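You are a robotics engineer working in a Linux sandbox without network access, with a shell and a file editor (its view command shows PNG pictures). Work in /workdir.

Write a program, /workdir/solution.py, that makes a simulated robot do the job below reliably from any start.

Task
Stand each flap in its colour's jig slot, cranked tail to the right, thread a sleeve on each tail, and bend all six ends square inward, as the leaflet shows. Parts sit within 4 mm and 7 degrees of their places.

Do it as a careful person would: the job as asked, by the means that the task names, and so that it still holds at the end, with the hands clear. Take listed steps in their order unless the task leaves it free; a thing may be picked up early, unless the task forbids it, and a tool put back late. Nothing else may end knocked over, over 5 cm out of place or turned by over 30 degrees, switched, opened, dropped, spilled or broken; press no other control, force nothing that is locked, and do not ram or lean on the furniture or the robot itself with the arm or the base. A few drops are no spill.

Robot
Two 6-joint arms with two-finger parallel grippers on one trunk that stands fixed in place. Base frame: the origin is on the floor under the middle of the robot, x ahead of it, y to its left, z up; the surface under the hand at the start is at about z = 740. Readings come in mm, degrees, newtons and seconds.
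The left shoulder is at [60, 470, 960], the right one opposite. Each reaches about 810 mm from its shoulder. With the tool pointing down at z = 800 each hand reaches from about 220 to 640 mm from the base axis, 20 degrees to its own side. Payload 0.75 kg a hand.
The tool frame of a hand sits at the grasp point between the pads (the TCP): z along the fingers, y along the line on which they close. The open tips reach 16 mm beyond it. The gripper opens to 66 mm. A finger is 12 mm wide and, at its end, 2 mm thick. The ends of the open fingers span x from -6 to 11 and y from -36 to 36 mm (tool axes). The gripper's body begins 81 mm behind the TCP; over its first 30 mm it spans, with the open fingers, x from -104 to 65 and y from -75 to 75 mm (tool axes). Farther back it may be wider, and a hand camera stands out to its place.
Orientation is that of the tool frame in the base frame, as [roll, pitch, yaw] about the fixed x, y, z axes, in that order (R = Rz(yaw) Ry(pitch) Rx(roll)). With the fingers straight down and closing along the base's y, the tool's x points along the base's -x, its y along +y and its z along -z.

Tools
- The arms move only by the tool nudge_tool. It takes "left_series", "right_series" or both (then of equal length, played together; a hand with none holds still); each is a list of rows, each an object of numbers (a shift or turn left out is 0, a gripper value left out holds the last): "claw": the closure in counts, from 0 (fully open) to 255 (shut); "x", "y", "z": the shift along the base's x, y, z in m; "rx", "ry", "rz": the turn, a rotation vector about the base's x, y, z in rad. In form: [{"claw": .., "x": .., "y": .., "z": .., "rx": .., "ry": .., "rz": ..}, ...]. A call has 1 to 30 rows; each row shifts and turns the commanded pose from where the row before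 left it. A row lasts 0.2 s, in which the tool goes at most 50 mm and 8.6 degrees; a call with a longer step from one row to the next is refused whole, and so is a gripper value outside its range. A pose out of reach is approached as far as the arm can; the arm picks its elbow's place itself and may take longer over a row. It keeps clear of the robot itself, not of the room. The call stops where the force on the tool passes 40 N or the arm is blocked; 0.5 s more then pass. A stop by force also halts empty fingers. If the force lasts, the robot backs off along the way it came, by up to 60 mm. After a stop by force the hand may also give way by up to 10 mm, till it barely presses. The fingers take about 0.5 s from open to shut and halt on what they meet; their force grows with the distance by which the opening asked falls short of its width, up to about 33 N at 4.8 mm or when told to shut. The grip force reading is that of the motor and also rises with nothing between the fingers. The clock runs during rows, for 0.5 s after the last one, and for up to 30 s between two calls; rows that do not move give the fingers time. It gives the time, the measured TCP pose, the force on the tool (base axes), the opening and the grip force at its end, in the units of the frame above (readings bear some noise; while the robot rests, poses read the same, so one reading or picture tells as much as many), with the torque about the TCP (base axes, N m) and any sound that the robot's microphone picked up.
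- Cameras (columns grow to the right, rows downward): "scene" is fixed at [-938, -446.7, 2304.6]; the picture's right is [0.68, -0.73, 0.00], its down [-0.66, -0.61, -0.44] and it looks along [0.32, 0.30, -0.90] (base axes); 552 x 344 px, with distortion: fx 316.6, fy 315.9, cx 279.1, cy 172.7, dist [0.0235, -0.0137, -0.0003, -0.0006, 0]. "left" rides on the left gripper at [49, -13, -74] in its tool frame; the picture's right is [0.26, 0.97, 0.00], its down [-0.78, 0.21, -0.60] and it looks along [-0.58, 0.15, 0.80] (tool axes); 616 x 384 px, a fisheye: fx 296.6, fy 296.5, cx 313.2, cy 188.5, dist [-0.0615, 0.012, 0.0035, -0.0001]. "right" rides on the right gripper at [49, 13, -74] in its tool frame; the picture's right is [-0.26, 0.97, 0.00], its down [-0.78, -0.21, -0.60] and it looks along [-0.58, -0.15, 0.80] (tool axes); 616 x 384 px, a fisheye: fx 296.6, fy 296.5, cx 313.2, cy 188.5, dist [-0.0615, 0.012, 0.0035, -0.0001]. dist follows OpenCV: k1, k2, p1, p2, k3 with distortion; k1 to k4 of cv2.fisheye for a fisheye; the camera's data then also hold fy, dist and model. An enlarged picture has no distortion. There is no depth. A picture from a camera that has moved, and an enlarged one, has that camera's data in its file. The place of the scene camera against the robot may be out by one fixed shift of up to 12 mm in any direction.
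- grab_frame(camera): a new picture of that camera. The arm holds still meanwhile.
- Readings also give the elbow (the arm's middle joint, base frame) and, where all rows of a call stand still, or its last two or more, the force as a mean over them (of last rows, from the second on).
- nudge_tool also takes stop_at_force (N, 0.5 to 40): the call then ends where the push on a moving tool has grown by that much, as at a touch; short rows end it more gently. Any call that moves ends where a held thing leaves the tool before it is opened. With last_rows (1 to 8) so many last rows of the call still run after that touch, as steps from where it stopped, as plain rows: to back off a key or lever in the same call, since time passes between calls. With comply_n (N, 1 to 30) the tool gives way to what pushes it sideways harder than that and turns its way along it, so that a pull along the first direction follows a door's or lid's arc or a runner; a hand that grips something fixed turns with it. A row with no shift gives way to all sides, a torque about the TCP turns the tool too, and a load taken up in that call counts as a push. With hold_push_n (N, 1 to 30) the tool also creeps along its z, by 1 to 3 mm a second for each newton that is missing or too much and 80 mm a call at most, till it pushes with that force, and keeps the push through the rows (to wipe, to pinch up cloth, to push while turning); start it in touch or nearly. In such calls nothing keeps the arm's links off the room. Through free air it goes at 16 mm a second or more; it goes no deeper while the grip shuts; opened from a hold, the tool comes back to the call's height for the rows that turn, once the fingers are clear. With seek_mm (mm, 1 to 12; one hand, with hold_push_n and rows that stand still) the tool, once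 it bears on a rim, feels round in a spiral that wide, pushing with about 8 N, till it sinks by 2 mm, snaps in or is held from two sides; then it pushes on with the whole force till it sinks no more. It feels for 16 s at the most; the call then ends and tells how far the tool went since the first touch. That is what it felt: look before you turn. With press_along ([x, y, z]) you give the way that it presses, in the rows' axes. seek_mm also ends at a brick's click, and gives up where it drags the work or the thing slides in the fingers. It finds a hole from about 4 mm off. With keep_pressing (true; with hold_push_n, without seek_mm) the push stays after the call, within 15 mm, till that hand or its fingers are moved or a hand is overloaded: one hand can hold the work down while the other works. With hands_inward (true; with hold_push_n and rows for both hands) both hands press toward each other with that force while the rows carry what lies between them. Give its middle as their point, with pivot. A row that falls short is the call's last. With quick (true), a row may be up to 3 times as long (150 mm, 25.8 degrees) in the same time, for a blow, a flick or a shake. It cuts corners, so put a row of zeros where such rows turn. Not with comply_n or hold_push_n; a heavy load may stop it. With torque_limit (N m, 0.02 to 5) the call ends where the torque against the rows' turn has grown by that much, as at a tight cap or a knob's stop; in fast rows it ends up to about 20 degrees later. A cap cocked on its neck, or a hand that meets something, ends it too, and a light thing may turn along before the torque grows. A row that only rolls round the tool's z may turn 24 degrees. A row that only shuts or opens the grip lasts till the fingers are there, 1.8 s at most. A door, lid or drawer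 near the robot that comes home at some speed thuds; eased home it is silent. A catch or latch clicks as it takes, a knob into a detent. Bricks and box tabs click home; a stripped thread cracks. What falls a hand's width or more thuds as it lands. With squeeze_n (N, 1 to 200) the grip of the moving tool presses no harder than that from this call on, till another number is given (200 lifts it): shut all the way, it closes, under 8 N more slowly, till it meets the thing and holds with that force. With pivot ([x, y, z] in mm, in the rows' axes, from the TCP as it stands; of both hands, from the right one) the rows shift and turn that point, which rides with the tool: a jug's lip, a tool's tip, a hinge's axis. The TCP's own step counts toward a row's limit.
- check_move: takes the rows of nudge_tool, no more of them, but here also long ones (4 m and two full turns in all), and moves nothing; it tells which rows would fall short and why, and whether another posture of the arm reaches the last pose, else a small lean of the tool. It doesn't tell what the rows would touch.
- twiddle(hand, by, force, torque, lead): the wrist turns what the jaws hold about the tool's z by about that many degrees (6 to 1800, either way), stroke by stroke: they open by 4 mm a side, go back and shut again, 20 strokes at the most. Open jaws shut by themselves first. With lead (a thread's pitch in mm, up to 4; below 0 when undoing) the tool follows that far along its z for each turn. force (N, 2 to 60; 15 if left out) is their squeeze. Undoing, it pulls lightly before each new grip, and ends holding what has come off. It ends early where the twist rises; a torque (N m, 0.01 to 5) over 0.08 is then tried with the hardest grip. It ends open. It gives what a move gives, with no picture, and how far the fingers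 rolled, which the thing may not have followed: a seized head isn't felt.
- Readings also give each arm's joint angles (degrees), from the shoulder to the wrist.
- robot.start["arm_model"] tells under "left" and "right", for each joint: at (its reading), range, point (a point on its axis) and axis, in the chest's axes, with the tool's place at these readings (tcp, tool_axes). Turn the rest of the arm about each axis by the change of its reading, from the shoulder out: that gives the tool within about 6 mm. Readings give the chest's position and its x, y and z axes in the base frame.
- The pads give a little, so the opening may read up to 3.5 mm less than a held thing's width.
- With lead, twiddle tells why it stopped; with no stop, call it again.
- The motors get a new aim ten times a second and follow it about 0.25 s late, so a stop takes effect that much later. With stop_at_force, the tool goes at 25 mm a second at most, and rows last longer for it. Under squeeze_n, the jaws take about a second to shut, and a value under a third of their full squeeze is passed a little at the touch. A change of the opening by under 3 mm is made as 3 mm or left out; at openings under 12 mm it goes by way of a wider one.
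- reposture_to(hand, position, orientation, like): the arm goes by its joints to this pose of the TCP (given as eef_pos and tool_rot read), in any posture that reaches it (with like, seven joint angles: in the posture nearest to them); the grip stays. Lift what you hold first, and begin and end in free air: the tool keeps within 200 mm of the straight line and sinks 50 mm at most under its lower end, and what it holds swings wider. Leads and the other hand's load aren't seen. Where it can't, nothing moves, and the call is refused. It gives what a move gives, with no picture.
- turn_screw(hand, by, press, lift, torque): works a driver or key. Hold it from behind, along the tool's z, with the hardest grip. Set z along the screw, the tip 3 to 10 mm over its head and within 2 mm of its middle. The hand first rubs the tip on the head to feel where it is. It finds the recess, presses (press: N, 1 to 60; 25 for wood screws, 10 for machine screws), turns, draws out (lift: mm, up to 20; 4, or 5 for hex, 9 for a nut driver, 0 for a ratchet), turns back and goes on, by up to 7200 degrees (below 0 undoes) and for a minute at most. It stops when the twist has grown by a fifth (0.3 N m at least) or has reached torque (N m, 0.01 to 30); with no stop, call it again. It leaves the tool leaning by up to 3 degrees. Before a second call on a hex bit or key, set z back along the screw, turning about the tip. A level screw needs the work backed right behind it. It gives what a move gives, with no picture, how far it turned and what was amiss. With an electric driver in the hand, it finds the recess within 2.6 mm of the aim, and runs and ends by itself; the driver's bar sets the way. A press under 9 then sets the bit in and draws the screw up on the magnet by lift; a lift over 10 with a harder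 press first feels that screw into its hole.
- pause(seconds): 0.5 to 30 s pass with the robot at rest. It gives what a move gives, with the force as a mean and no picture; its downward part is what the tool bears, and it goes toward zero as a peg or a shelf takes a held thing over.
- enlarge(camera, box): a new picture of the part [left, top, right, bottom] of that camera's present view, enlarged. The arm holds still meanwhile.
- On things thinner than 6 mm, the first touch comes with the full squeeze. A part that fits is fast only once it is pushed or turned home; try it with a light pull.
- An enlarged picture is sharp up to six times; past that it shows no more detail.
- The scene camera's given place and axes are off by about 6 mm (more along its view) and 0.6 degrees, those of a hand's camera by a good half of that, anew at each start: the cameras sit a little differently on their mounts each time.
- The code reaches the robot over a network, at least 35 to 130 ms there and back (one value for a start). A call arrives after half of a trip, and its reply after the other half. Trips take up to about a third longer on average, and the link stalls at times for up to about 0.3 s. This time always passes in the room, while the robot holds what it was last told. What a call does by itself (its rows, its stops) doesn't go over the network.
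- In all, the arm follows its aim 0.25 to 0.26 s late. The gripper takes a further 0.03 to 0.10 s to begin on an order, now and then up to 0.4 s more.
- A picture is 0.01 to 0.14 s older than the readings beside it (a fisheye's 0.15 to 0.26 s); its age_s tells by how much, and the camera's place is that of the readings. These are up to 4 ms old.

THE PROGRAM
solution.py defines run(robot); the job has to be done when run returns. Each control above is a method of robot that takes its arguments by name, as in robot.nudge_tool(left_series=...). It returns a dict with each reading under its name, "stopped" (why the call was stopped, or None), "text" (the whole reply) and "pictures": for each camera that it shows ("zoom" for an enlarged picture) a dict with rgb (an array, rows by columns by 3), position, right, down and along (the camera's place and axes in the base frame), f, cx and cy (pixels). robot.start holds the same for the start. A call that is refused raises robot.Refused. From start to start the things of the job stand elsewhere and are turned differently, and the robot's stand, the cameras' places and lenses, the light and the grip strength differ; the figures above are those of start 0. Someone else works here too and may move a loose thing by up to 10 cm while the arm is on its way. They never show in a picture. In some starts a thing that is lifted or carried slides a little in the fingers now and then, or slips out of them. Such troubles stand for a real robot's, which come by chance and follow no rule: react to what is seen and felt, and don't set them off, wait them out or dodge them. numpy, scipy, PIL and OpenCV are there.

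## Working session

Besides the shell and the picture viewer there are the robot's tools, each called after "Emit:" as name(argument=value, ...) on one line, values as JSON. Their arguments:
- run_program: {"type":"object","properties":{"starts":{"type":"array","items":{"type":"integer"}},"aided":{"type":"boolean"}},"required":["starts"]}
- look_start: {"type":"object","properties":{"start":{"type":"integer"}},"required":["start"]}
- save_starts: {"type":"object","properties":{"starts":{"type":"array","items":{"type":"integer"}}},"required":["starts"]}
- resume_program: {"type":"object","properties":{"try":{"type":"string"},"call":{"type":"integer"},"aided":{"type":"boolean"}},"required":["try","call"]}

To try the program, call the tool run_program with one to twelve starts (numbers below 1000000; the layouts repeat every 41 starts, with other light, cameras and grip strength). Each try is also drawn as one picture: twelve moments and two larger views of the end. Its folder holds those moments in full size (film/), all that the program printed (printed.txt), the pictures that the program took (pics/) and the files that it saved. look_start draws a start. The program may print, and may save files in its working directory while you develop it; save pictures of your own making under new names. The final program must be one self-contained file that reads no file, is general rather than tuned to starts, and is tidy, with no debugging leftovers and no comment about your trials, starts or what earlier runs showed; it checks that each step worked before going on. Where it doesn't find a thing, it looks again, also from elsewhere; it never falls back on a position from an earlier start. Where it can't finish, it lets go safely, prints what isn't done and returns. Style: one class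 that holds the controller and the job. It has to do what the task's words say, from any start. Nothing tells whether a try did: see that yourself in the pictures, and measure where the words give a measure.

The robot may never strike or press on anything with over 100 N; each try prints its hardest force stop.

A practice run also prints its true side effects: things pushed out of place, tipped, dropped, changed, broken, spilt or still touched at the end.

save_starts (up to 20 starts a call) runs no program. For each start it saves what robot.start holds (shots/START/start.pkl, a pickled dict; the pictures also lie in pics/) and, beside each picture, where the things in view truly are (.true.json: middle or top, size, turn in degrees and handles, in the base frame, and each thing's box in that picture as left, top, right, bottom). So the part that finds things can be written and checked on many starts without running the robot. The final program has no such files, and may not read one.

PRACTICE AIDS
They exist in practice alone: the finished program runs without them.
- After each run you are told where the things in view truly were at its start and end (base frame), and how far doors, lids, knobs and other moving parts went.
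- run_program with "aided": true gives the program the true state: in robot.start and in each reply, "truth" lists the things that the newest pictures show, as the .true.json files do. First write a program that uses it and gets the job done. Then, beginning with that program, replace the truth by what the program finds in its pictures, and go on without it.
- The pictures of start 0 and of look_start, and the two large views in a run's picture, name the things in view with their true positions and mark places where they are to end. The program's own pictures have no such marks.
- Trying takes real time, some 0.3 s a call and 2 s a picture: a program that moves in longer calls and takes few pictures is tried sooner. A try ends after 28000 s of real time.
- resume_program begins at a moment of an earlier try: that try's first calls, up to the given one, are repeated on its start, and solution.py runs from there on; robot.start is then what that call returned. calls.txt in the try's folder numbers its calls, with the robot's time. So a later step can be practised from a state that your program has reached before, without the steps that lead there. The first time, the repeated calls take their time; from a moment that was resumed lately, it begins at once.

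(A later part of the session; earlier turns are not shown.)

```bash
cd /workdir; tail -n +21 runs/021_start0/log.txt | cut -c1-200 | grep -v 'fit_furniture' | sed 's/ sd \[.*//'
```

```text
grip c145 right 0 -> 0.7 32.8 [-0.6, -0.3, -0.5]
grip c146 left 40 -> 39.6 0.0 [-0.8, 1.6, 1.1]
move c147 t223 left hand_over at [-135.3  565.9  280.9] err [-1.5  0.2  1.5] q [ 32. -16. 106.  -5.  82.  34.] dq [ 0.1  -0.32  0.01  0.02  0.23  0.03] F [-0.9, 0.9, -0.4] w 39.6
move c148 t228 right insert_flap at [  -0.4 -156.   112.4] err [-1.   0.1 -0.1] q [ -10.   23.  103.   46.   74. -121.] dq [ 0.02 -0.12  0.19 -0.08 -0.02  0.32] F [-2.1, 1.3, 0.2] w 0.7
  fit p57 see_flap<see_held_flap share 0.70 n 71 chi 2 x [ 0.01  0.68 -0.    0.39 -0.    0.77  0.    0.  ]
move c151 t231 right insert_flap at [   0.4 -156.6   91.5] err [ 0.5 -0.5  1. ] q [ -10.   25.  104.   47.   72. -123.] dq [-0.02 -0.14 -0.09 -0.14  0.01 -0.03] F [2.8, 0.3, -1.1] w 0.7
  fit p59 see_flap<see_held_flap share 0.69 n 70 chi 0 x [ 0.01  0.07 -0.01 -0.01 -0.   -0.11  0.    0.  ]
move c154 t232 right take_aim at [   3.  -156.2   91.1] err [ 0.2  0.4 -0. ] q [ -10.   25.  104.   47.   71. -124.] dq [ 0.01 -0.04  0.13  0.22 -0.16 -0.33] F [1.7, -0.1, -0.3] w 0.7
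move c155 t234 right take_aim at [   3.1 -156.3   91. ] err [0.6 0.2 0.2] q [ -10.   25.  104.   47.   71. -124.] dq [-0.01  0.01 -0.01  0.19 -0.06 -0.01] F [2.0, 0.6, 0.0] w 0.7
move c156 t235 right take_aim at [   3.1 -156.4   90.9] err [0.6 0.1 0.1] q [ -10.   25.  104.   47.   71. -124.] dq [-0.01  0.01 -0.    0.17 -0.08 -0.01] F [1.4, 0.3, -0.1] w 0.7
move c157 t236 right take_aim at [   3.  -156.3   90.9] err [0.5 0.3 0.2] q [ -10.   25.  104.   47.   71. -124.] dq [ 0.01 -0.01  0.02  0.15 -0.1  -0.  ] F [1.7, 0.5, 0.0] w 0.7
move c158 t238 right take_aim at [   3.  -156.3   90.9] err [0.5 0.2 0.2] q [ -10.   25.  104.   47.   71. -124.] dq [ 0.    0.    0.    0.16 -0.06  0.  ] F [0.0, 1.4, 0.5] w 0.7
move c159 t239 right take_aim at [   2.9 -156.3   90.9] err [0.4 0.2 0.2] q [ -10.   25.  104.   47.   71. -124.] dq [-0.01 -0.02  0.04  0.18 -0.08 -0.04] F [1.1, -0.8, 0.4] w 0.7
move c160 t240 right take_aim at [   3.  -156.3   91. ] err [0.6 0.2 0.3] q [ -10.   25.  104.   47.   71. -124.] dq [ 0.01  0.01 -0.04  0.13 -0.02  0.05] F [-0.4, -0.4, -0.3] w 0.7
move c161 t242 right take_aim at [   3.  -156.3   91. ] err [0.5 0.2 0.2] q [ -10.   25.  104.   47.   71. -124.] dq [-0.   -0.01  0.02  0.17 -0.08 -0.08] F [0.2, 0.4, 1.1] w 0.7
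move c162 t243 right take_aim at [   3.  -156.4   90.9] err [0.5 0.1 0.1] q [ -10.   25.  104.   47.   71. -124.] dq [-0.01  0.01 -0.    0.16 -0.07 -0.01] F [-0.2, -0.6, -0.9] w 0.7
move c163 t244 right take_aim at [   3.2 -156.6   90.8] err [0.8 0.  0.1] q [ -10.   25.  104.   47.   71. -124.] dq [ 0.02 -0.01 -0.01  0.08 -0.17 -0.01] F [-0.5, -0.9, 0.5] w 0.7
move c164 t246 right dip at [   0.3 -157.7   78.3] err [ 1.1 -1.8  2.3] q [ -10.   27.  104.   48.   71. -124.] dq [-0.29 -0.25 -0.07  0.1   0.14 -0.24] F [-0.9, 0.2, 1.1] w 0.7
DIP from [ 4.31 -0.63  8.79] aimed [ 0.92 -0.01  0.  ] after [ 0.86 -1.49 -1.29] depth -3.51
  fit p61 see_flap<see_held_flap share 0.70 n 52 chi 1 x [-0.   -0.55 -0.01 -0.8   0.01 -0.03  0.    0.  ]
move c167 t249 right insert_flap at [  -0.1 -156.1   52.3] err [ 0.1 -0.  -1.1] q [ -10.   30.  105.   49.   68. -129.] dq [-0.07  0.24 -0.03  0.2   0.02 -0.16] F [1.8, -0.4, 2.0] w 0.7
grip c168 right 30 -> 29.7 0.0 [4.4, -0.2, -2.1]
move c169 t252 right insert_flap at [  -1.3 -207.2  100.1] err [-0.1 -0.7 -0.8] q [ -17.   25.  101.   44.   77. -126.] dq [-0.05 -0.    0.1  -0.08 -0.21 -0.49] F [1.5, -0.6, -0.1] w 29.7
grip c170 right 66 -> 65.7 0.2 [3.5, -0.8, -1.4]
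move c171 t257 right inspect_flap at [-125.4 -216.4  194.4] err [ 0.3 -1.   2.7] q [-20. -31. 147.  49.  47. -80.] dq [-0.11 -0.5  -0.14 -0.25  0.02 -0.12] F [-0.5, -0.2, 0.9] w 65.7
  fit p63 see_flap<inspect_flap share 0.80 n 167 chi 1 x [ 0.31  0.28  0.16  1.33  0.05 -0.62 -0.01 -0.01]
[(array([-0.6,  0.5,  0.5,  3.3,  0.2,  0.1]), array([ 0.1, -0.1])), (array([-0.7,  0.6,  0.4, -1.8,  0.5,  0.2]), array([0.1, 0.2])), (array([ 0.3,  0.3,  0.2,  1.3,  0.1, -0.6]), array([-0. , -0.1])
CHECKPOINT stood2 call 173
grip c174 right 66 -> 65.7 0.0 [-1.4, -0.7, 1.4]
move c175 t261 right travel at [-106.7 -361.6  175.3] err [-0.3  1.1 -0.3] q [-29.  -8. 120.  11.  61. -49.] dq [ 0.06 -0.03  0.09  0.12  0.07  0.09] F [0.9, 0.0, 0.7] w 65.7
  fit p65 fit_sleeve<find_sleeve share 0.61 n 163 chi 0 x [-0.03  0.2   0.09  0.   -0.01  0.  ]
  fit p65 fit_sleeve<find_sleeve share 0.62 n 163 chi 0 x [-0.05  0.23  0.07  0.01 -0.01 -0.  ]
  fit p65 fit_sleeve<find_sleeve share 0.60 n 166 chi 0 x [-0.01  0.21  0.05  0.   -0.01 -0.  ]
  fit p65 fit_sleeve<find_sleeve share 0.64 n 166 chi 0 x [ 0.02  0.2  -0.06  0.01  0.   -0.  ]
  fit p65 fit_sleeve<find_sleeve share 0.66 n 163 chi 0 x [ 0.02  0.15 -0.02  0.01 -0.    0.  ]
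  fit p65 fit_sleeve<find_sleeve share 0.66 n 163 chi 0 x [ 0.04  0.14 -0.05  0.02  0.   -0.  ]
  fit p65 fit_sleeve<find_sleeve share 0.62 n 163 chi 0 x [ 0.14 -0.02 -0.09  0.02 -0.01 -0.  ]
  fit p65 fit_sleeve<find_sleeve share 0.61 n 166 chi 0 x [ 0.12 -0.04 -0.1   0.02 -0.01  0.  ]
  fit p65 fit_sleeve<find_sleeve share 0.61 n 163 chi 0 x [ 0.11 -0.03 -0.06  0.01 -0.01  0.  ]
  fit p65 fit_sleeve<find_sleeve share 0.18 n 163 chi 1 x [ 0.39  0.97 -0.08 -0.01  0.01  0.  ]
  fit p65 fit_sleeve<find_sleeve share 0.17 n 163 chi 1 x [ 0.37  0.89 -0.06 -0.01  0.01  0.  ]
  fit p65 fit_sleeve<find_sleeve share 0.19 n 163 chi 1 x [ 0.36  0.95 -0.14 -0.01  0.    0.  ]
  fit p65 fit_sleeve<find_sleeve share 0.20 n 166 chi 0 x [ 0.22 -0.32 -0.22 -0.    0.   -0.  ]
  fit p65 fit_sleeve<find_sleeve share 0.20 n 163 chi 0 x [ 0.15 -0.35 -0.41 -0.    0.    0.  ]
  fit p65 fit_sleeve<find_sleeve share 0.21 n 163 chi 0 x [ 0.22 -0.35 -0.29  0.01  0.01  0.  ]
  fit p65 fit_sleeve<find_sleeve share 0.27 n 166 chi 0 x [-0.37  0.27 -0.79  0.   -0.01  0.  ]
  fit p65 fit_sleeve<find_sleeve share 0.27 n 163 chi 0 x [-0.22 -0.2  -0.81 -0.01 -0.01  0.  ]
  fit p65 fit_sleeve<find_sleeve share 0.28 n 163 chi 0 x [-0.34  0.25 -0.74  0.   -0.01 -0.  ]
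grip c178 right 30 -> 29.7 0.0 [2.7, -0.5, 0.6]
move c179 t267 right pick_sleeve at [ -54.9 -318.5   98.8] err [-1.6 -0.7 -1.9] q [ -30.   12.  115.   34.   63. -112.] dq [-0.26  0.06  0.39  0.18 -0.24 -0.34] F [-0.5, -0.4, -0.1] w 29.7
  fit p67 fit_sleeve<see_sleeve share 0.78 n 154 chi 0 x [-0.51 -0.59  0.35  0.03 -0.   -0.  ]
  fit p67 fit_sleeve<see_sleeve share 0.78 n 160 chi 0 x [-0.4  -0.38  0.09  0.01  0.03  0.  ]
  fit p67 fit_sleeve<see_sleeve share 0.80 n 157 chi 0 x [-0.38 -0.37  0.09  0.02 -0.    0.01]
move c182 t269 right pick_sleeve at [ -35.3 -282.4   29.2] err [ 1.  -0.2 -2.3] q [ -23.   22.  118.   41.   51. -117.] dq [ 0.02  0.55 -0.32  0.08 -0.04 -0.13] F [0.9, 0.2, -2.0] w 29.7
  fit p69 fit_sleeve<see_sleeve share 0.80 n 154 chi 0 x [ 0.4  -0.58  0.1   0.04  0.1  -0.01]
  fit p69 fit_sleeve<see_sleeve share 0.78 n 154 chi 0 x [ 0.48 -0.49  0.01 -0.01 -0.02 -0.  ]
  fit p69 fit_sleeve<see_sleeve share 0.82 n 151 chi 0 x [ 0.52 -0.42 -0.05 -0.02  0.03  0.02]
move c185 t272 right pick_sleeve at [ -31.4 -268.9    5.6] err [-2.1  0.2  0.2] q [ -21.   25.  119.   44.   47. -119.] dq [-0.04 -0.3   0.49  0.01 -0.18 -0.17] F [-0.8, 0.1, 0.4] w 29.7
grip c186 right 0 -> 7.9 32.8 [0.2, -1.2, 0.5]
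move c187 t275 right pick_sleeve at [ -31.6 -269.2   45.7] err [-1.1  0.5  0. ] q [ -21.   19.  118.   40.   51. -113.] dq [ 0.03 -0.26  0.43  0.18 -0.33 -0.25] F [0.4, -1.0, 0.2] w 7.9
  fit p70 fit_sleeve<see_sleeve share 0.65 n 144 chi 0 x [ 0.16 -0.    0.28  0.07 -0.36 -0.12]
  fit p70 fit_sleeve<see_sleeve share 0.66 n 150 chi 1 x [ 0.19  0.02  0.27 -0.04 -0.58  0.09]
  fit p70 fit_sleeve<see_sleeve share 0.67 n 146 chi 1 x [ 0.04 -0.22  0.42 -0.11 -0.52  0.06]
move c189 t279 right travel at [-36.8  62.1 243.3] err [ 0.1 -1.4  0.2] q [40.  3. 99. -7. 50.  9.] dq [-0.07  0.11 -0.34 -0.1   0.71 -0.46] F [-1.6, -2.7, -1.2] w 7.9
  fit p72 see_flap<see_tail share 0.80 n 147 chi 1 x [ 0.99  0.04 -0.16 -0.   -0.1  -0.14  0.06  0.11]
  fit p73 fit_sleeve<see_sleeve share 0.63 n 144 chi 0 x [ 0.09  0.11 -0.29  0.17  0.23 -0.12]
  fit p73 fit_sleeve<see_sleeve share 0.64 n 150 chi 0 x [-0.   -0.12 -0.16 -0.22 -0.1   0.18]
  fit p73 fit_sleeve<see_sleeve share 0.67 n 147 chi 0 x [-0.03 -0.11 -0.15 -0.08  0.11  0.17]
move c193 t282 right thread_sleeve at [ -9.8  82.2 176. ] err [-1.2  2.   1.3] q [ 40.  12. 100.  -8.  40.  10.] dq [ 0.32  0.06 -0.44 -0.13  0.64  0.41] F [-0.1, 0.1, 0.0] w 7.9
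  fit p75 see_flap<see_tail share 0.74 n 105 chi 1 x [-0.03  0.33 -0.01 -0.01 -0.04 -0.05 -0.1   0.  ]
  fit p76 fit_sleeve<see_sleeve share 0.66 n 144 chi 0 x [ 0.02  0.09 -0.05  0.24  0.32 -0.19]
  fit p76 fit_sleeve<see_sleeve share 0.65 n 150 chi 0 x [ 0.08  0.17 -0.1   0.23  0.09  0.1 ]
  fit p76 fit_sleeve<see_sleeve share 0.69 n 145 chi 0 x [-0.01 -0.01  0.02  0.06  0.04  0.03]
move c197 t284 right take_aim at [ -7.7  79.4 176.3] err [-0.1 -1.3 -0.4] q [ 40.  12. 100. -10.  40.  10.] dq [-0.01 -0.02  0.01 -0.3   0.27 -0.05] F [-1.1, -1.9, -0.7] w 7.9
move c198 t286 right take_aim at [ -7.3  79.9 176.7] err [ 0.3 -0.8 -0. ] q [ 40.  12. 100. -10.  40.  10.] dq [ 0.01  0.03 -0.07 -0.35  0.21  0.02] F [-0.8, 0.1, -0.4] w 7.9
move c199 t287 right take_aim at [ -7.3  79.9 176.7] err [ 0.3 -0.8 -0.1] q [ 40.  12. 100. -10.  40.  10.] dq [ 0.01  0.    0.   -0.35  0.1   0.04] F [0.7, -0.1, -0.7] w 7.9
move c200 t288 right take_aim at [ -7.9  80.  176.5] err [-0.4 -0.7 -0.3] q [ 40.  12. 100.  -9.  40.  11.] dq [ 0.   -0.02  0.02 -0.13  0.2   0.28] F [0.4, -0.9, -0.9] w 7.9
move c201 t290 right take_aim at [ -7.3  80.7 177. ] err [ 0.3 -0.   0. ] q [ 40.  12. 100.  -9.  40.  11.] dq [ 0.01  0.04 -0.06 -0.12  0.04  0.03] F [1.6, 1.4, 0.6] w 7.9
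move c202 t291 right dip at [ -8.1  79.8 162.4] err [-0.3 -0.5  0.7] q [ 40.  14. 100.  -9.  40.  11.] dq [-0.03 -0.14  0.05  0.03  0.11 -0.07] F [1.9, 1.1, 0.2] w 7.9
DIP from [0.61 0.23 9.2 ] aimed [ 0.26 -0.02  0.12] after [-0.1  -0.61 -0.22] depth -5.33
  fit p78 see_flap<see_tail share 0.70 n 120 chi 0 x [ 0.05 -0.12 -0.05 -0.03  0.03  0.11 -0.03  0.  ]
  fit p79 fit_sleeve<see_sleeve share 0.66 n 144 chi 0 x [ 0.01  0.1  -0.06  0.28  0.45 -0.22]
  fit p79 fit_sleeve<see_sleeve share 0.66 n 150 chi 0 x [ 0.11  0.22 -0.14  0.22  0.12  0.12]
  fit p79 fit_sleeve<see_sleeve share 0.71 n 144 chi 0 x [-0.03 -0.03  0.02  0.07  0.09  0.11]
move c206 t294 right thread_sleeve at [ -6.1  81.4 127.3] err [-0.6  1.2 -0.4] q [ 40.  16. 104. -10.  32.  12.] dq [ 0.15  0.17 -0.3   0.11  0.41  0.27] F [-2.4, -1.8, 0.3] w 7.9
grip c207 right 30 -> 29.7 0.0 [-1.3, 0.0, 0.0]
move c208 t297 right thread_sleeve at [-23.3  69.6 190.3] err [ 0.6  0.2 -1. ] q [ 40.   8. 103.  -9.  41.  11.] dq [ 0.03  0.29 -0.29 -0.18  0.28 -0.07] F [2.3, 0.9, 0.3] w 29.7
  fit p81 see_flap<see_tail share 0.74 n 145 chi 0 x [-0.27 -0.15 -0.05  0.    0.02 -0.06  0.02  0.03]
  fit p82 fit_sleeve<see_sleeve share 0.61 n 163 chi 5 x [-0.2  -0.41 -2.05 -0.09 10.23 -0.  ]
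  fit p82 fit_sleeve<see_sleeve share 0.68 n 166 chi 5 x [-0.14 -0.32 -2.16  0.02  9.56  0.  ]
  fit p82 fit_sleeve<see_sleeve share 0.67 n 163 chi 5 x [-0.09 -0.57 -1.67  0.24 10.29 -0.  ]
[(array([ 0.1,  0.6,  0.3,  3.3,  0.1, -0.1]), array([0. , 0.1])), (array([-0.7,  0.6,  0.4, -1.8,  0.5,  0.2]), array([0.1, 0.2])), (array([ 0.3,  0.3,  0.2,  1.3,  0.1, -0.6]), array([-0. , -0.1]))]
CHECKPOINT sleeved0 call 211
grip c212 right 66 -> 65.7 0.0 [3.0, 2.3, 0.5]
move c213 t303 right travel at [-109.6 -362.8  173.5] err [-3.2 -0.2 -2.1] q [-29.  -8. 121.  11.  61. -49.] dq [-0.25 -0.2   0.59 -0.08 -0.12 -0.08] F [-2.5, 0.3, -2.7] w 65.7
  fit p84 fit_sleeve<find_sleeve share 0.65 n 166 chi 0 x [0.22 0.19 0.4  0.01 0.   0.  ]
  fit p84 fit_sleeve<find_sleeve share 0.67 n 163 chi 0 x [ 0.22  0.18  0.43  0.   -0.   -0.  ]
  fit p84 fit_sleeve<find_sleeve share 0.66 n 163 chi 0 x [ 0.23  0.18  0.4   0.01  0.   -0.  ]
  fit p84 fit_sleeve<find_sleeve share 0.61 n 163 chi 0 x [-0.05  0.04 -0.47  0.02 -0.01 -0.  ]
  fit p84 fit_sleeve<find_sleeve share 0.59 n 166 chi 0 x [-0.05  0.03 -0.48  0.02 -0.01  0.  ]
  fit p84 fit_sleeve<find_sleeve share 0.61 n 163 chi 0 x [-0.07  0.05 -0.44  0.02 -0.01  0.  ]
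  fit p84 fit_sleeve<find_sleeve share 0.18 n 163 chi 2 x [ 0.59  1.24  0.14 -0.01  0.01  0.  ]
  fit p84 fit_sleeve<find_sleeve share 0.18 n 163 chi 2 x [ 0.53  1.2   0.01 -0.01  0.01 -0.  ]
  fit p84 fit_sleeve<find_sleeve share 0.19 n 163 chi 2 x [ 0.51  1.25 -0.05 -0.01  0.   -0.  ]
  fit p84 fit_sleeve<find_sleeve share 0.20 n 166 chi 0 x [ 0.3  -0.32 -0.06 -0.    0.    0.  ]
  fit p84 fit_sleeve<find_sleeve share 0.20 n 163 chi 0 x [ 0.23 -0.34 -0.29 -0.    0.    0.  ]
  fit p84 fit_sleeve<find_sleeve share 0.22 n 163 chi 0 x [ 0.27 -0.35 -0.16  0.    0.01 -0.  ]
  fit p84 fit_sleeve<find_sleeve share 0.16 n 166 chi 0 x [ 0.05  0.66 -0.44 -0.01  0.    0.  ]
  fit p84 fit_sleeve<find_sleeve share 0.14 n 163 chi 0 x [ 0.    0.35 -0.31 -0.   -0.    0.  ]
  fit p84 fit_sleeve<find_sleeve share 0.16 n 163 chi 0 x [-0.1  -0.1  -0.18  0.    0.   -0.  ]
  fit p84 fit_sleeve<find_sleeve share 0.13 n 163 chi 0 x [ 0.12  0.46 -0.12 -0.   -0.    0.  ]
  fit p84 fit_sleeve<find_sleeve share 0.17 n 163 chi 0 x [-0.02 -0.43  0.29  0.   -0.    0.  ]
  fit p84 fit_sleeve<find_sleeve share 0.17 n 163 chi 0 x [ 0.03 -0.41  0.4   0.   -0.   -0.  ]
grip c216 right 30 -> 29.7 0.1 [-1.9, 0.6, -0.7]
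move c217 t308 right pick_sleeve at [ -59.  -373.    99.5] err [ 1.   0.8 -1.6] q [ -37.   14.  113.   34.   63. -111.] dq [ 0.16  0.11  0.23  0.3  -0.55 -0.19] F [1.2, -0.7, -0.6] w 29.7
  fit p86 fit_sleeve<see_sleeve share 0.78 n 160 chi 0 x [ 0.33  0.8  -0.19  0.03 -0.02 -0.01]
  fit p86 fit_sleeve<see_sleeve share 0.78 n 160 chi 0 x [ 0.3   0.78 -0.17  0.02 -0.02  0.01]
  fit p86 fit_sleeve<see_sleeve share 0.78 n 157 chi 0 x [ 0.11  0.52  0.19  0.01 -0.07  0.01]
move c220 t311 right pick_sleeve at [ -37.8 -341.9   32.4] err [-0.5 -1.5  0.5] q [ -32.   22.  116.   40.   51. -115.] dq [-0.25 -0.17  0.2   0.17 -0.19 -0.05] F [0.0, -0.4, -0.1] w 29.7
  fit p88 fit_sleeve<see_sleeve share 0.76 n 154 chi 1 x [ 0.43 -0.74 -1.2   0.04  0.01  0.  ]
  fit p88 fit_sleeve<see_sleeve share 0.75 n 154 chi 1 x [ 0.33 -0.85 -1.09  0.03 -0.05  0.01]
  fit p88 fit_sleeve<see_sleeve share 0.81 n 154 chi 1 x [ 0.36 -0.83 -1.12 -0.04 -0.01  0.01]
move c223 t313 right pick_sleeve at [ -29.5 -329.2    5.5] err [-1.1 -0.4  0.7] q [ -29.   26.  116.   44.   48. -118.] dq [-0.19 -0.16  0.16  0.04  0.16 -0.04] F [-1.0, 0.9, -0.6] w 29.7
grip c224 right 0 -> 8.2 33.1 [-0.2, -0.2, 0.2]
move c225 t316 right pick_sleeve at [ -29.9 -329.3   45. ] err [-0.7  0.4 -0.6] q [ -29.   21.  115.   40.   52. -112.] dq [-0.01 -0.02  0.2   0.11 -0.09 -0.4 ] F [-0.9, 0.5, -0.6] w 8.2
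  fit p89 fit_sleeve<see_sleeve share 0.65 n 150 chi 0 x [ 0.18  0.1   0.34  0.43  0.25 -0.15]
  fit p89 fit_sleeve<see_sleeve share 0.67 n 147 chi 0 x [ 0.32  0.17  0.26  0.21 -0.27  0.06]
  fit p89 fit_sleeve<see_sleeve share 0.71 n 144 chi 0 x [ 0.13 -0.    0.41  0.27 -0.05  0.01]
< truncated lines 130-190 >
....66 n 150 chi 1 x [-0.46 -0.6  -0.36  0.78 -0.1  -0.11]
move c261 t355 right travel at [ -34.1 -182.3  246.5] err [-1.5  0.5  0.5] q [  8. -15. 117.  -3.  51.   4.] dq [ 0.02 -0.3   0.19  0.22  0.07 -0.29] F [-1.9, 0.5, -0.5] w 8.2
  fit p110 see_flap<see_tail share 0.64 n 50 chi 0 x [ 0.12  0.11  0.01 -0.09 -0.06  0.1   0.12  0.  ]
  fit p111 fit_sleeve<see_sleeve share 0.66 n 147 chi 0 x [ 0.05 -0.02 -0.25 -0.13 -0.09  0.02]
  fit p111 fit_sleeve<see_sleeve share 0.65 n 146 chi 0 x [ 0.06  0.05 -0.25  0.11 -0.1   0.01]
  fit p111 fit_sleeve<see_sleeve share 0.66 n 150 chi 0 x [ 0.13  0.04 -0.29  0.   -0.12  0.02]
move c265 t358 right thread_sleeve at [  -1.6 -180.   174.7] err [-0.1 -0.1 -1.9] q [  8.  -4. 120.  -4.  37.   4.] dq [ 0.04  0.29 -0.04 -0.17  0.1  -0.16] F [0.9, 0.1, -1.1] w 8.2
  fit p113 see_flap<see_tail share 0.63 n 63 chi 0 x [-0.1   0.03  0.    0.12  0.01  0.03  0.02  0.  ]
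  fit p114 fit_sleeve<see_sleeve share 0.67 n 147 chi 0 x [-0.01 -0.01  0.   -0.09  0.05 -0.09]
  fit p114 fit_sleeve<see_sleeve share 0.68 n 146 chi 0 x [-0.08 -0.06  0.07 -0.05 -0.01  0.08]
  fit p114 fit_sleeve<see_sleeve share 0.67 n 150 chi 0 x [-0.09 -0.03  0.06  0.21  0.21 -0.05]
move c269 t359 right take_aim at [  -1.1 -180.   175.1] err [ 0.1 -0.3  0.2] q [  8.  -4. 120.  -4.  37.   4.] dq [-0.   -0.03  0.01 -0.13 -0.02  0.1 ] F [-0.2, 0.8, 0.0] w 8.2
move c270 t361 right dip at [  -1.8 -180.4  162.3] err [-0.1 -0.3 -1.2] q [  8.  -2. 120.  -4.  37.   4.] dq [ 0.02  0.2  -0.09 -0.21  0.19  0.02] F [-0.4, 0.4, -0.2] w 8.2
DIP from [ 0.41 -0.26  5.59] aimed [ 0.06 -0.29  0.02] after [-0.03 -0.67 -0.05] depth -7.16
  fit p116 see_flap<see_tail share 0.62 n 87 chi 0 x [ 0.14 -0.07 -0.01  0.32 -0.01  0.19 -0.01  0.  ]
  fit p117 fit_sleeve<see_sleeve share 0.68 n 147 chi 0 x [ 0.12  0.08 -0.1  -0.06 -0.01 -0.  ]
  fit p117 fit_sleeve<see_sleeve share 0.68 n 146 chi 0 x [ 0.   -0.    0.   -0.   -0.06  0.1 ]
  fit p117 fit_sleeve<see_sleeve share 0.67 n 150 chi 0 x [ 0.08  0.09 -0.07  0.26  0.1   0.01]
move c274 t364 right thread_sleeve at [   0.3 -179.9  130.5] err [1.6 0.1 0.9] q [  8.   0. 125.  -5.  27.   6.] dq [ 0.01  0.11 -0.26 -0.07 -0.02 -0.12] F [0.1, 0.0, 0.1] w 8.2
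grip c275 right 30 -> 30.0 0.0 [-2.0, 0.7, 0.3]
move c276 t367 right thread_sleeve at [ -20.3 -181.7  195.5] err [ 0.1 -0.2  0.7] q [  8.  -9. 122.  -4.  40.   5.] dq [-0.01  0.05 -0.27 -0.04  0.42 -0.16] F [0.8, -0.4, 0.8] w 30.0
  fit p119 see_flap<see_tail share 0.68 n 79 chi 1 x [-0.55 -0.24  0.   -0.21  0.09 -0.16 -0.06  0.  ]
  fit p120 fit_sleeve<see_sleeve share 0.56 n 163 chi 6 x [-0.53 -0.26 -1.91 -0.23 10.41  0.  ]
  fit p120 fit_sleeve<see_sleeve share 0.62 n 163 chi 5 x [-0.48 -0.33 -1.83 -0.21 10.02  0.  ]
  fit p120 fit_sleeve<see_sleeve share 0.52 n 163 chi 5 x [-0.5  -0.32 -1.87 -0.36 10.15 -0.  ]
[(array([ 0.1,  0.6,  0.3,  3.3,  0.1, -0.1]), array([0. , 0.1])), (array([ 0.5, -0.5,  0.2, -2.5,  0. ,  0. ]), array([0. , 0.2])), (array([-0.1,  0.1,  0.2,  1.5,  0.1, -0.5]), array([ 0. , -0.1]))]
CHECKPOINT sleeved2 call 279
move c280 t370 right bend_all at [ -18.9 -181.2  271.1] err [1.3 0.  1.1] q [  9. -13. 110.  -4.  55.   4.] dq [ 0.05  0.14 -0.29 -0.17  0.02  0.08] F [-0.6, -0.1, -0.3] w 30.0
grip c282 right 50 -> 50.2 0.1 [0.2, 1.1, 0.8]
move c283 t376 right bend_end at [-66.8  76.6 144.2] err [-1.2 -3.1 -0.4] q [ 67.  33. 124.  67. -81. -21.] dq [ 0.03 -0.18  0.58  0.19 -0.2   0.25] F [0.1, -1.0, 0.4] w 50.2
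  fit p121 see_flap<bend_end share 0.84 n 87 chi 3 x [ 0.5  -0.09 -2.66 -0.42 -0.14  0.56  0.05 -0.24]
grip c285 right 20 -> 20.1 0.2 [0.2, 0.5, -0.2]
move c286 t381 right bend_end at [  0.3  80.6 146. ] err [-0.5  1.1  0.2] q [ 58.  35. 116.  58. -74. -24.] dq [ 0.16 -0.03 -0.13  0.23  0.09 -0.1 ] F [2.1, 2.5, -0.2] w 20.1
grip c287 right 0 -> 0.7 32.9 [1.2, 1.9, 0.2]
move c288 t387 right bend_end at [  0.4 102.  130.5] err [-1.3  2.5  5.7] q [  60.   41.  110.   60.  -76. -117.] dq [ 0.38 -0.38 -0.34  0.34 -0.46  0.64] F [1.1, 1.7, 2.0] w 0.7
grip c289 right 12 -> 11.6 0.1 [0.2, 2.0, 0.6]
move c290 t390 right bend_end at [-24.2  96.6 122.7] err [ 0.5 -4.5 -4.5] q [  63.   40.  113.   63.  -78. -116.] dq [-0.22  0.31  0.32  0.41  0.01 -0.11] F [0.9, 0.5, -2.1] w 11.6
grip c291 right 50 -> 49.5 0.0 [1.0, 2.2, -0.7]
move c292 t393 right bend_end at [-62.8  96.9 120.4] err [ 0.4 -2.1 -2.2] q [  68.   39.  117.   67.  -81. -112.] dq [-0.19  0.08  0.37 -0.16  0.15 -0.06] F [-0.2, 0.0, 0.4] w 49.5
  fit p123 see_flap<bend_end share 0.85 n 115 chi 2 x [-0.36  0.06  2.03 -0.31  0.14  0.02 -2.99 -0.09]
grip c295 right 20 -> 19.5 0.1 [-0.8, 0.1, -0.6]
move c296 t398 right bend_end at [  2.1  97.4 126.5] err [-0.2 -2.2 -2.4] q [  59.   41.  111.   60.  -75. -112.] dq [-0.1   0.27  0.26 -0.08 -0.3  -0.15] F [0.2, -0.3, 0.0] w 19.5
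grip c297 right 0 -> 0.7 32.5 [-0.6, -1.2, 1.8]
move c298 t401 right bend_end at [  3.5 101.7 130.4] err [1.1 2.1 3.7] q [  59.   41.  110.   60.  -75. -117.] dq [-0.01 -0.11 -0.45 -0.2  -0.13  0.26] F [1.5, 1.8, 1.4] w 0.7
grip c299 right 12 -> 11.6 0.0 [-0.1, -0.6, 0.2]
move c300 t404 right bend_end at [-21.4  98.7 127.2] err [ 0.2 -1.3 -0.9] q [  63.   40.  113.   63.  -77. -117.] dq [-0.04 -0.03  0.03  0.34  0.16 -0.2 ] F [-0.5, 0.5, 0.2] w 11.6
grip c301 right 50 -> 49.5 0.0 [0.0, -0.9, 0.5]
move c302 t407 right bend_end at [-61.6  96.9 122.6] err [ 1.  -2.2 -2.3] q [  68.   39.  117.   67.  -81. -112.] dq [-0.26  0.23  0.24 -0.2  -0.01  0.16] F [0.4, -0.4, -1.1] w 49.5
  fit p125 see_flap<bend_end share 0.84 n 114 chi 0 x [-0.19 -0.03  0.04 -0.03  0.    0.06 -1.24 -0.05]
grip c305 right 50 -> 49.5 0.0 [0.5, 0.8, -0.9]
move c306 t413 right bend_end at [-52.3 -51.7 150.7] err [-0.2 -1.2  0.1] q [ 52.  18. 147.  52. -75. -12.] dq [ 0.01 -0.16  0.05  0.33  0.13 -0.34] F [-1.7, -0.6, 1.3] w 49.5
  fit p126 see_flap<bend_end share 0.68 n 90 chi 0 x [-0.53 -0.05  0.58 -0.25 -0.06  0.15 -0.32 -0.04]
grip c308 right 20 -> 19.5 0.1 [-0.3, -1.0, 0.4]
move c309 t418 right bend_end at [ 12.6 -50.1 145.5] err [-1.  -0.2 -2.8] q [ 41.  23. 137.  42. -68. -14.] dq [ 0.04  0.26  0.19 -0.08  0.   -0.34] F [-1.2, -1.3, -1.0] w 19.5
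grip c310 right 0 -> 0.7 32.7 [-1.2, -0.6, -0.2]
move c312 t428 right bend_end at [ 12.5 -24.9 132. ] err [-0.   4.9  4.7] q [  45.   29.  132.   45.  -73. -105.] dq [ 0.46 -0.08 -0.4  -0.16 -0.6   0.6 ] F [-0.9, 0.5, 4.0] w 0.7
grip c313 right 12 -> 11.6 0.1 [0.6, 0.2, 0.9]
move c314 t431 right bend_end at [-13.  -24.8 129. ] err [-0.2  1.3 -2.4] q [  49.   28.  136.   49.  -75. -104.] dq [ 0.23  0.5  -0.29  0.28 -0.09 -0.04] F [0.3, 1.1, 0.3] w 11.6
grip c315 right 50 -> 49.5 0.0 [0.6, 0.1, -2.2]
move c316 t434 right bend_end at [-52.8 -31.2 129.5] err [-0.4 -1.2 -1.9] q [  55.   26.  142.   55.  -77. -100.] dq [-0.04  0.12  0.15  0.09  0.16  0.27] F [0.7, -0.6, -1.7] w 49.5
  fit p128 see_flap<bend_end share 0.79 n 115 chi 1 x [-0.29 -0.32 -1.41 -0.32  0.07 -0.   -3.02 -0.16]
grip c319 right 20 -> 19.5 0.1 [-0.3, -0.3, -2.7]
move c320 t438 right bend_end at [ 11.3 -31.1 124.6] err [-1.6 -1.3 -3.3] q [  45.   29.  133.   46.  -71. -100.] dq [ 0.08  0.3   0.28  0.16 -0.11 -0.12] F [-0.4, -0.1, -1.8] w 19.5
grip c321 right 0 -> 0.7 32.7 [-0.7, -0.7, 1.1]
move c322 t441 right bend_end at [ 12.7 -30.7 127.1] err [-0.  -1.   1.4] q [  45.   29.  133.   46.  -72. -105.] dq [ 0.   -0.14  0.04  0.23 -0.19  0.41] F [-0.8, -1.4, 1.9] w 0.7
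grip c323 right 12 -> 11.6 0.1 [-0.5, -0.5, -0.4]
move c324 t445 right bend_end at [-12.9 -33.2 127.4] err [-0.6 -2.5 -0.9] q [  48.   28.  137.   49.  -74. -104.] dq [-0.14  0.11  0.29  0.03 -0.29  0.2 ] F [-1.6, -0.6, 0.4] w 11.6
grip c325 right 50 -> 49.5 0.0 [-0.8, -1.5, -0.4]
move c326 t448 right bend_end at [-52.9 -31.  130.3] err [-0.8 -1.1 -0.1] q [  55.   25.  142.   55.  -77. -100.] dq [ 0.   -0.16  0.3  -0.    0.03  0.21] F [-0.7, 0.0, 0.7] w 49.5
  fit p130 see_flap<bend_end share 0.78 n 114 chi 2 x [-0.29  0.35 -0.08  2.88  0.04  0.38  0.26 -0.14]
grip c329 right 50 -> 49.5 0.0 [0.2, -0.7, 1.9]
move c330 t454 right bend_end at [ -62.6 -181.8  146.9] err [-0.7 -2.2  0.3] q [ 21.  22. 163.  21. -93.   3.] dq [-0.2   0.1   0.16  0.17 -0.37 -0.02] F [0.1, -0.6, -0.2] w 49.5
  fit p131 see_flap<bend_end share 0.83 n 86 chi 1 x [-0.5  -0.06 -1.29 -0.54  0.06  0.31 -0.21 -0.11]
grip c332 right 20 -> 19.5 0.1 [-0.2, -1.0, 2.3]
move c333 t458 right bend_end at [   3.3 -179.2  140.8] err [-1.3  0.6 -6.1] q [ 15.  23. 151.  14. -80.  -1.] dq [ 0.5   0.86  0.04  0.76 -0.11 -0.29] F [-1.8, 0.5, -2.9] w 19.5
grip c334 right 0 -> 0.7 33.0 [-0.2, 0.0, 0.0]
move c336 t469 right bend_end at [   6.9 -160.   132.3] err [ 1.9 -0.3  6.4] q [ 21.  29. 148.  20. -86. -93.] dq [-0.05 -0.14 -0.39  0.14 -1.04  0.14] F [-0.3, -0.7, 4.4] w 0.7
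grip c337 right 12 -> 11.6 0.0 [1.7, 0.7, -0.2]
move c338 t472 right bend_end at [ -16.9 -160.6  128.3] err [ 1.3 -1.6  1.1] q [ 23.  29. 152.  22. -90. -91.] dq [-0.55 -0.07 -0.1  -0.51 -0.07 -0.13] F [0.1, -0.5, 1.6] w 11.6
grip c339 right 50 -> 49.5 0.0 [0.8, -0.1, 2.1]
move c340 t475 right bend_end at [ -59.  -161.   125.1] err [ 1.  -1.4 -0.7] q [ 29.  30. 159.  29. -96. -85.] dq [-0.44  0.26 -0.16 -0.28 -0.13 -0.37] F [1.2, -0.5, 0.3] w 49.5
  fit p133 see_flap<bend_end share 0.82 n 115 chi 2 x [-0.24  0.1   0.22 -2.17  0.04  0.19 -2.79  0.05]
grip c343 right 20 -> 19.5 0.0 [0.4, -0.7, -3.6]
move c344 t480 right bend_end at [   8.8 -161.3  126. ] err [-1.1 -1.7 -1.8] q [ 20.  26. 148.  19. -80. -89.] dq [-0.19  0.01  0.27 -0.04  0.17 -0.45] F [0.1, -0.4, -2.4] w 19.5
grip c345 right 0 -> 0.7 32.8 [-1.8, -1.3, -0.2]
move c346 t482 right bend_end at [  10.7 -158.3  128.5] err [0.9 1.3 2.8] q [ 20.  27. 147.  19. -81. -93.] dq [-0.01  0.06 -0.17 -0.32 -0.67  0.4 ] F [-0.1, 0.4, 2.3] w 0.7
grip c347 right 12 -> 11.6 0.1 [0.1, 0.7, 0.9]
move c348 t486 right bend_end at [ -13.3 -156.7  128.2] err [1.  1.5 0.5] q [ 23.  27. 152.  21. -85. -92.] dq [ 0.1   0.24 -0.28 -0.11 -0.31 -0.03] F [0.7, 0.5, 3.1] w 11.6
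grip c349 right 50 -> 49.5 0.1 [0.0, 0.8, -0.1]
move c350 t489 right bend_end at [ -54.3 -155.8  128. ] err [ 0.8  3.8 -0.2] q [ 29.  26. 159.  28. -90. -87.] dq [ 0.63  0.27 -0.4   0.26 -0.06 -0.11] F [0.0, 1.5, -0.2] w 49.5
  fit p135 see_flap<bend_end share 0.82 n 115 chi 1 x [ 0.37  0.33  0.67 -1.25 -0.04  0.59 -0.06 -0.1 ]
grip c353 right 50 -> 49.5 0.0 [0.6, 1.0, -1.7]
move c354 t495 right bend_end at [-63.7 168.1 126. ] err [-0.4 -1.2 -1.1] q [ 72.  43. 103.  72. -79. -32.] dq [ 0.04  0.04  0.04  0.35 -0.06 -0.1 ] F [0.6, 2.9, -1.9] w 49.5
  fit p136 see_flap<bend_end share 0.83 n 150 chi 1 x [-0.69  0.97 -0.03  0.48  0.06 -0.45  0.56  0.01]
grip c356 right 20 -> 19.5 0.1 [0.5, 1.3, -0.7]
move c357 t500 right bend_end at [  3.6 168.9 130. ] err [ 1.7 -1.5  0. ] q [ 64.  46.  95.  66. -73. -35.] dq [-0.22 -0.07 -0.08  0.22  0.2  -0.53] F [-0.4, -1.3, -0.3] w 19.5
grip c358 right 0 -> 0.7 33.0 [-0.4, 0.8, -0.6]
move c360 t510 right bend_end at [  6.8 148.9 112.4] err [ 3.7 -1.5  3.5] q [ 62.  47. 100.  63. -75.  64.] dq [-0.49 -0.25 -0.18 -0.29  0.07 -0.38] F [1.3, 0.4, 2.4] w 0.7
grip c361 right 12 -> 11.6 0.2 [1.7, 1.8, -0.4]
move c362 t513 right bend_end at [-18.5 149.4 107.4] err [ 0.3  0.1 -2.6] q [ 65.  46. 103.  65. -76.  66.] dq [-0.06  0.01  0.12  0.02  0.6   0.08] F [0.4, 0.3, -0.4] w 11.6
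grip c363 right 50 -> 49.5 0.0 [-0.5, -0.7, -1.5]
move c364 t516 right bend_end at [-62.2 149.8 104. ] err [-0.3 -0.5 -2.6] q [ 71.  46. 107.  70. -80.  64.] dq [ 0.03  0.09  0.05  0.29  0.34 -0.09] F [0.9, 1.6, -2.1] w 49.5
  fit p138 see_flap<bend_end share 0.80 n 153 chi 1 x [ 0.11 -0.65  0.33  0.23 -0.2  -0.55 -0.26 -0.28]
grip c367 right 50 -> 49.5 0.0 [0.4, -0.5, -1.0]
move c368 t522 right bend_end at [-58.6  38.8 130.4] err [-0.2 -1.1  0.8] q [ 63.  30. 131.  62. -78. -16.] dq [-0.02 -0.14  0.14  0.11 -0.12  0.15] F [1.1, -0.2, -0.6] w 49.5
  fit p139 see_flap<bend_end share 0.77 n 149 chi 1 x [ 0.06 -0.28  0.64  0.35 -0.11 -0.79  0.49 -0.03]
grip c370 right 20 -> 19.5 0.0 [-0.6, -1.3, 0.6]
move c371 t527 right bend_end at [  3.7  39.  127.8] err [-2.3 -1.7 -2.2] q [ 54.  34. 123.  55. -73. -19.] dq [ 0.16  0.07  0.52  0.14 -0.25  0.17] F [-1.7, -1.9, 0.8] w 19.5
grip c372 right 0 -> 0.7 33.1 [-1.5, -1.1, -0.7]
move c374 t537 right bend_end at [  7.1  19.2 112.9] err [ 1.2 -1.4  4. ] q [ 51.  37. 126.  51. -77.  80.] dq [-0.19 -0.28 -0.04  0.02 -0.47 -0.22] F [-0.6, -0.9, 5.0] w 0.7
grip c375 right 12 -> 11.6 0.2 [-0.2, -0.1, 0.6]
move c376 t540 right bend_end at [-16.7  18.1 107.7] err [ 1.3 -1.8 -2.8] q [ 54.  36. 129.  54. -78.  82.] dq [-0.41  0.17  0.11 -0.37  0.39  0.45] F [0.0, 0.4, -1.4] w 11.6
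grip c377 right 50 -> 49.5 0.1 [-0.1, -0.5, -1.8]
move c378 t543 right bend_end at [-60.3  22.  107.6] err [-1.3  1.1 -2.2] q [ 61.  35. 133.  60. -81.  81.] dq [0.25 0.2  0.03 0.06 0.19 0.18] F [-0.4, -0.8, -0.5] w 49.5
  fit p141 see_flap<bend_end share 0.77 n 154 chi 0 x [-0.16 -0.42  0.02  0.47  0.09  0.12  0.04  0.05]
grip c381 right 50 -> 49.5 0.1 [-0.6, -0.6, -1.0]
move c382 t550 right bend_end at [-52.1 -89.4 132.3] err [0.2 1.  0. ] q [ 44.  22. 152.  41. -80.  -3.] dq [ 0.04  0.06 -0.1  -0.11 -0.01  0.13] F [-0.2, -0.7, -1.5] w 49.5
  fit p142 see_flap<bend_end share 0.81 n 151 chi 2 x [-0.2  -1.58  0.23 -0.07  0.04 -1.02  0.43 -0.13]
grip c384 right 20 -> 19.5 0.1 [-0.4, 0.0, -4.7]
move c385 t554 right bend_end at [  8.7 -87.  124.3] err [-3.1  2.6 -5.4] q [ 35.  26. 142.  35. -73.  -7.] dq [ 0.73  0.59  0.18  0.52 -0.01 -0.36] F [0.0, 0.8, -3.5] w 19.5
grip c386 right 0 -> 0.7 33.3 [-1.6, -0.9, -0.2]
move c388 t564 right bend_end at [  11.1 -109.8  113.1] err [ 0.3 -0.1  4.5] q [ 30.  31. 143.  29. -80.  90.] dq [ 0.03 -0.52  0.06  0.12 -0.23 -0.61] F [-1.8, -0.6, 5.0] w 0.7
grip c389 right 12 -> 11.6 0.0 [0.7, 0.0, 1.3]
move c390 t568 right bend_end at [ -14.6 -109.4  114.1] err [-0.6  0.6  1.9] q [ 33.  29. 147.  32. -82.  92.] dq [ 0.11 -0.58  0.21  0.01  0.37  0.08] F [0.3, 0.0, 2.0] w 11.6
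grip c391 right 50 -> 49.5 0.1 [0.6, 0.2, 0.8]
move c392 t570 right bend_end at [ -53.7 -109.5  111.5] err [ 0.4 -0.2 -1.1] q [ 40.  30. 153.  38. -87.  93.] dq [-0.04  0.04 -0.1   0.05  0.31  0.03] F [0.9, -0.2, 1.4] w 49.5
  fit p144 see_flap<bend_end share 0.80 n 152 chi 7 x [ 0.11  1.35  0.26  5.27 -0.14 -0.06 -0.05 -2.37]
[(array([-0.5,  0.9, -0. ,  3.2, -0. , -0.5]), array([89.1, 89.7])), (array([-0.7, -1.3, -0. ,  0.6,  0.1, -0.1]), array([90.8, 90.1])), (array([-0.5,  0.3,  0.3,  2.7,  0. , -0.4]), array([90.3, 87.6
CHECKPOINT bent call 394
work [ 469.86 -235.52  771.94   -0.16   -0.18    0.57]
left off [-0.73 -0.56  0.02  0.17 -0.45 -2.39] give [0.   0.01 0.04 0.1  0.07 0.01] fixed [ 0.09 -0.11  0.18] [ 0.22 -0.17  0.06] mount [ 42.46 -13.92 -89.25] bias [ 0.07 -0.13  0.17 -0.12 -0.11  0.12
right off [ 0.24 -0.2  -0.39  1.18 -2.79 -1.32] give [ 0.   -0.   -0.    0.15  0.07 -0.39] fixed [ 0.32  0.52 -0.61] [-0.05 -0.2  -0.05] mount [ 42.02  11.13 -87.09] bias [ 0.06  0.16 -0.15  0.08 -0.1
```

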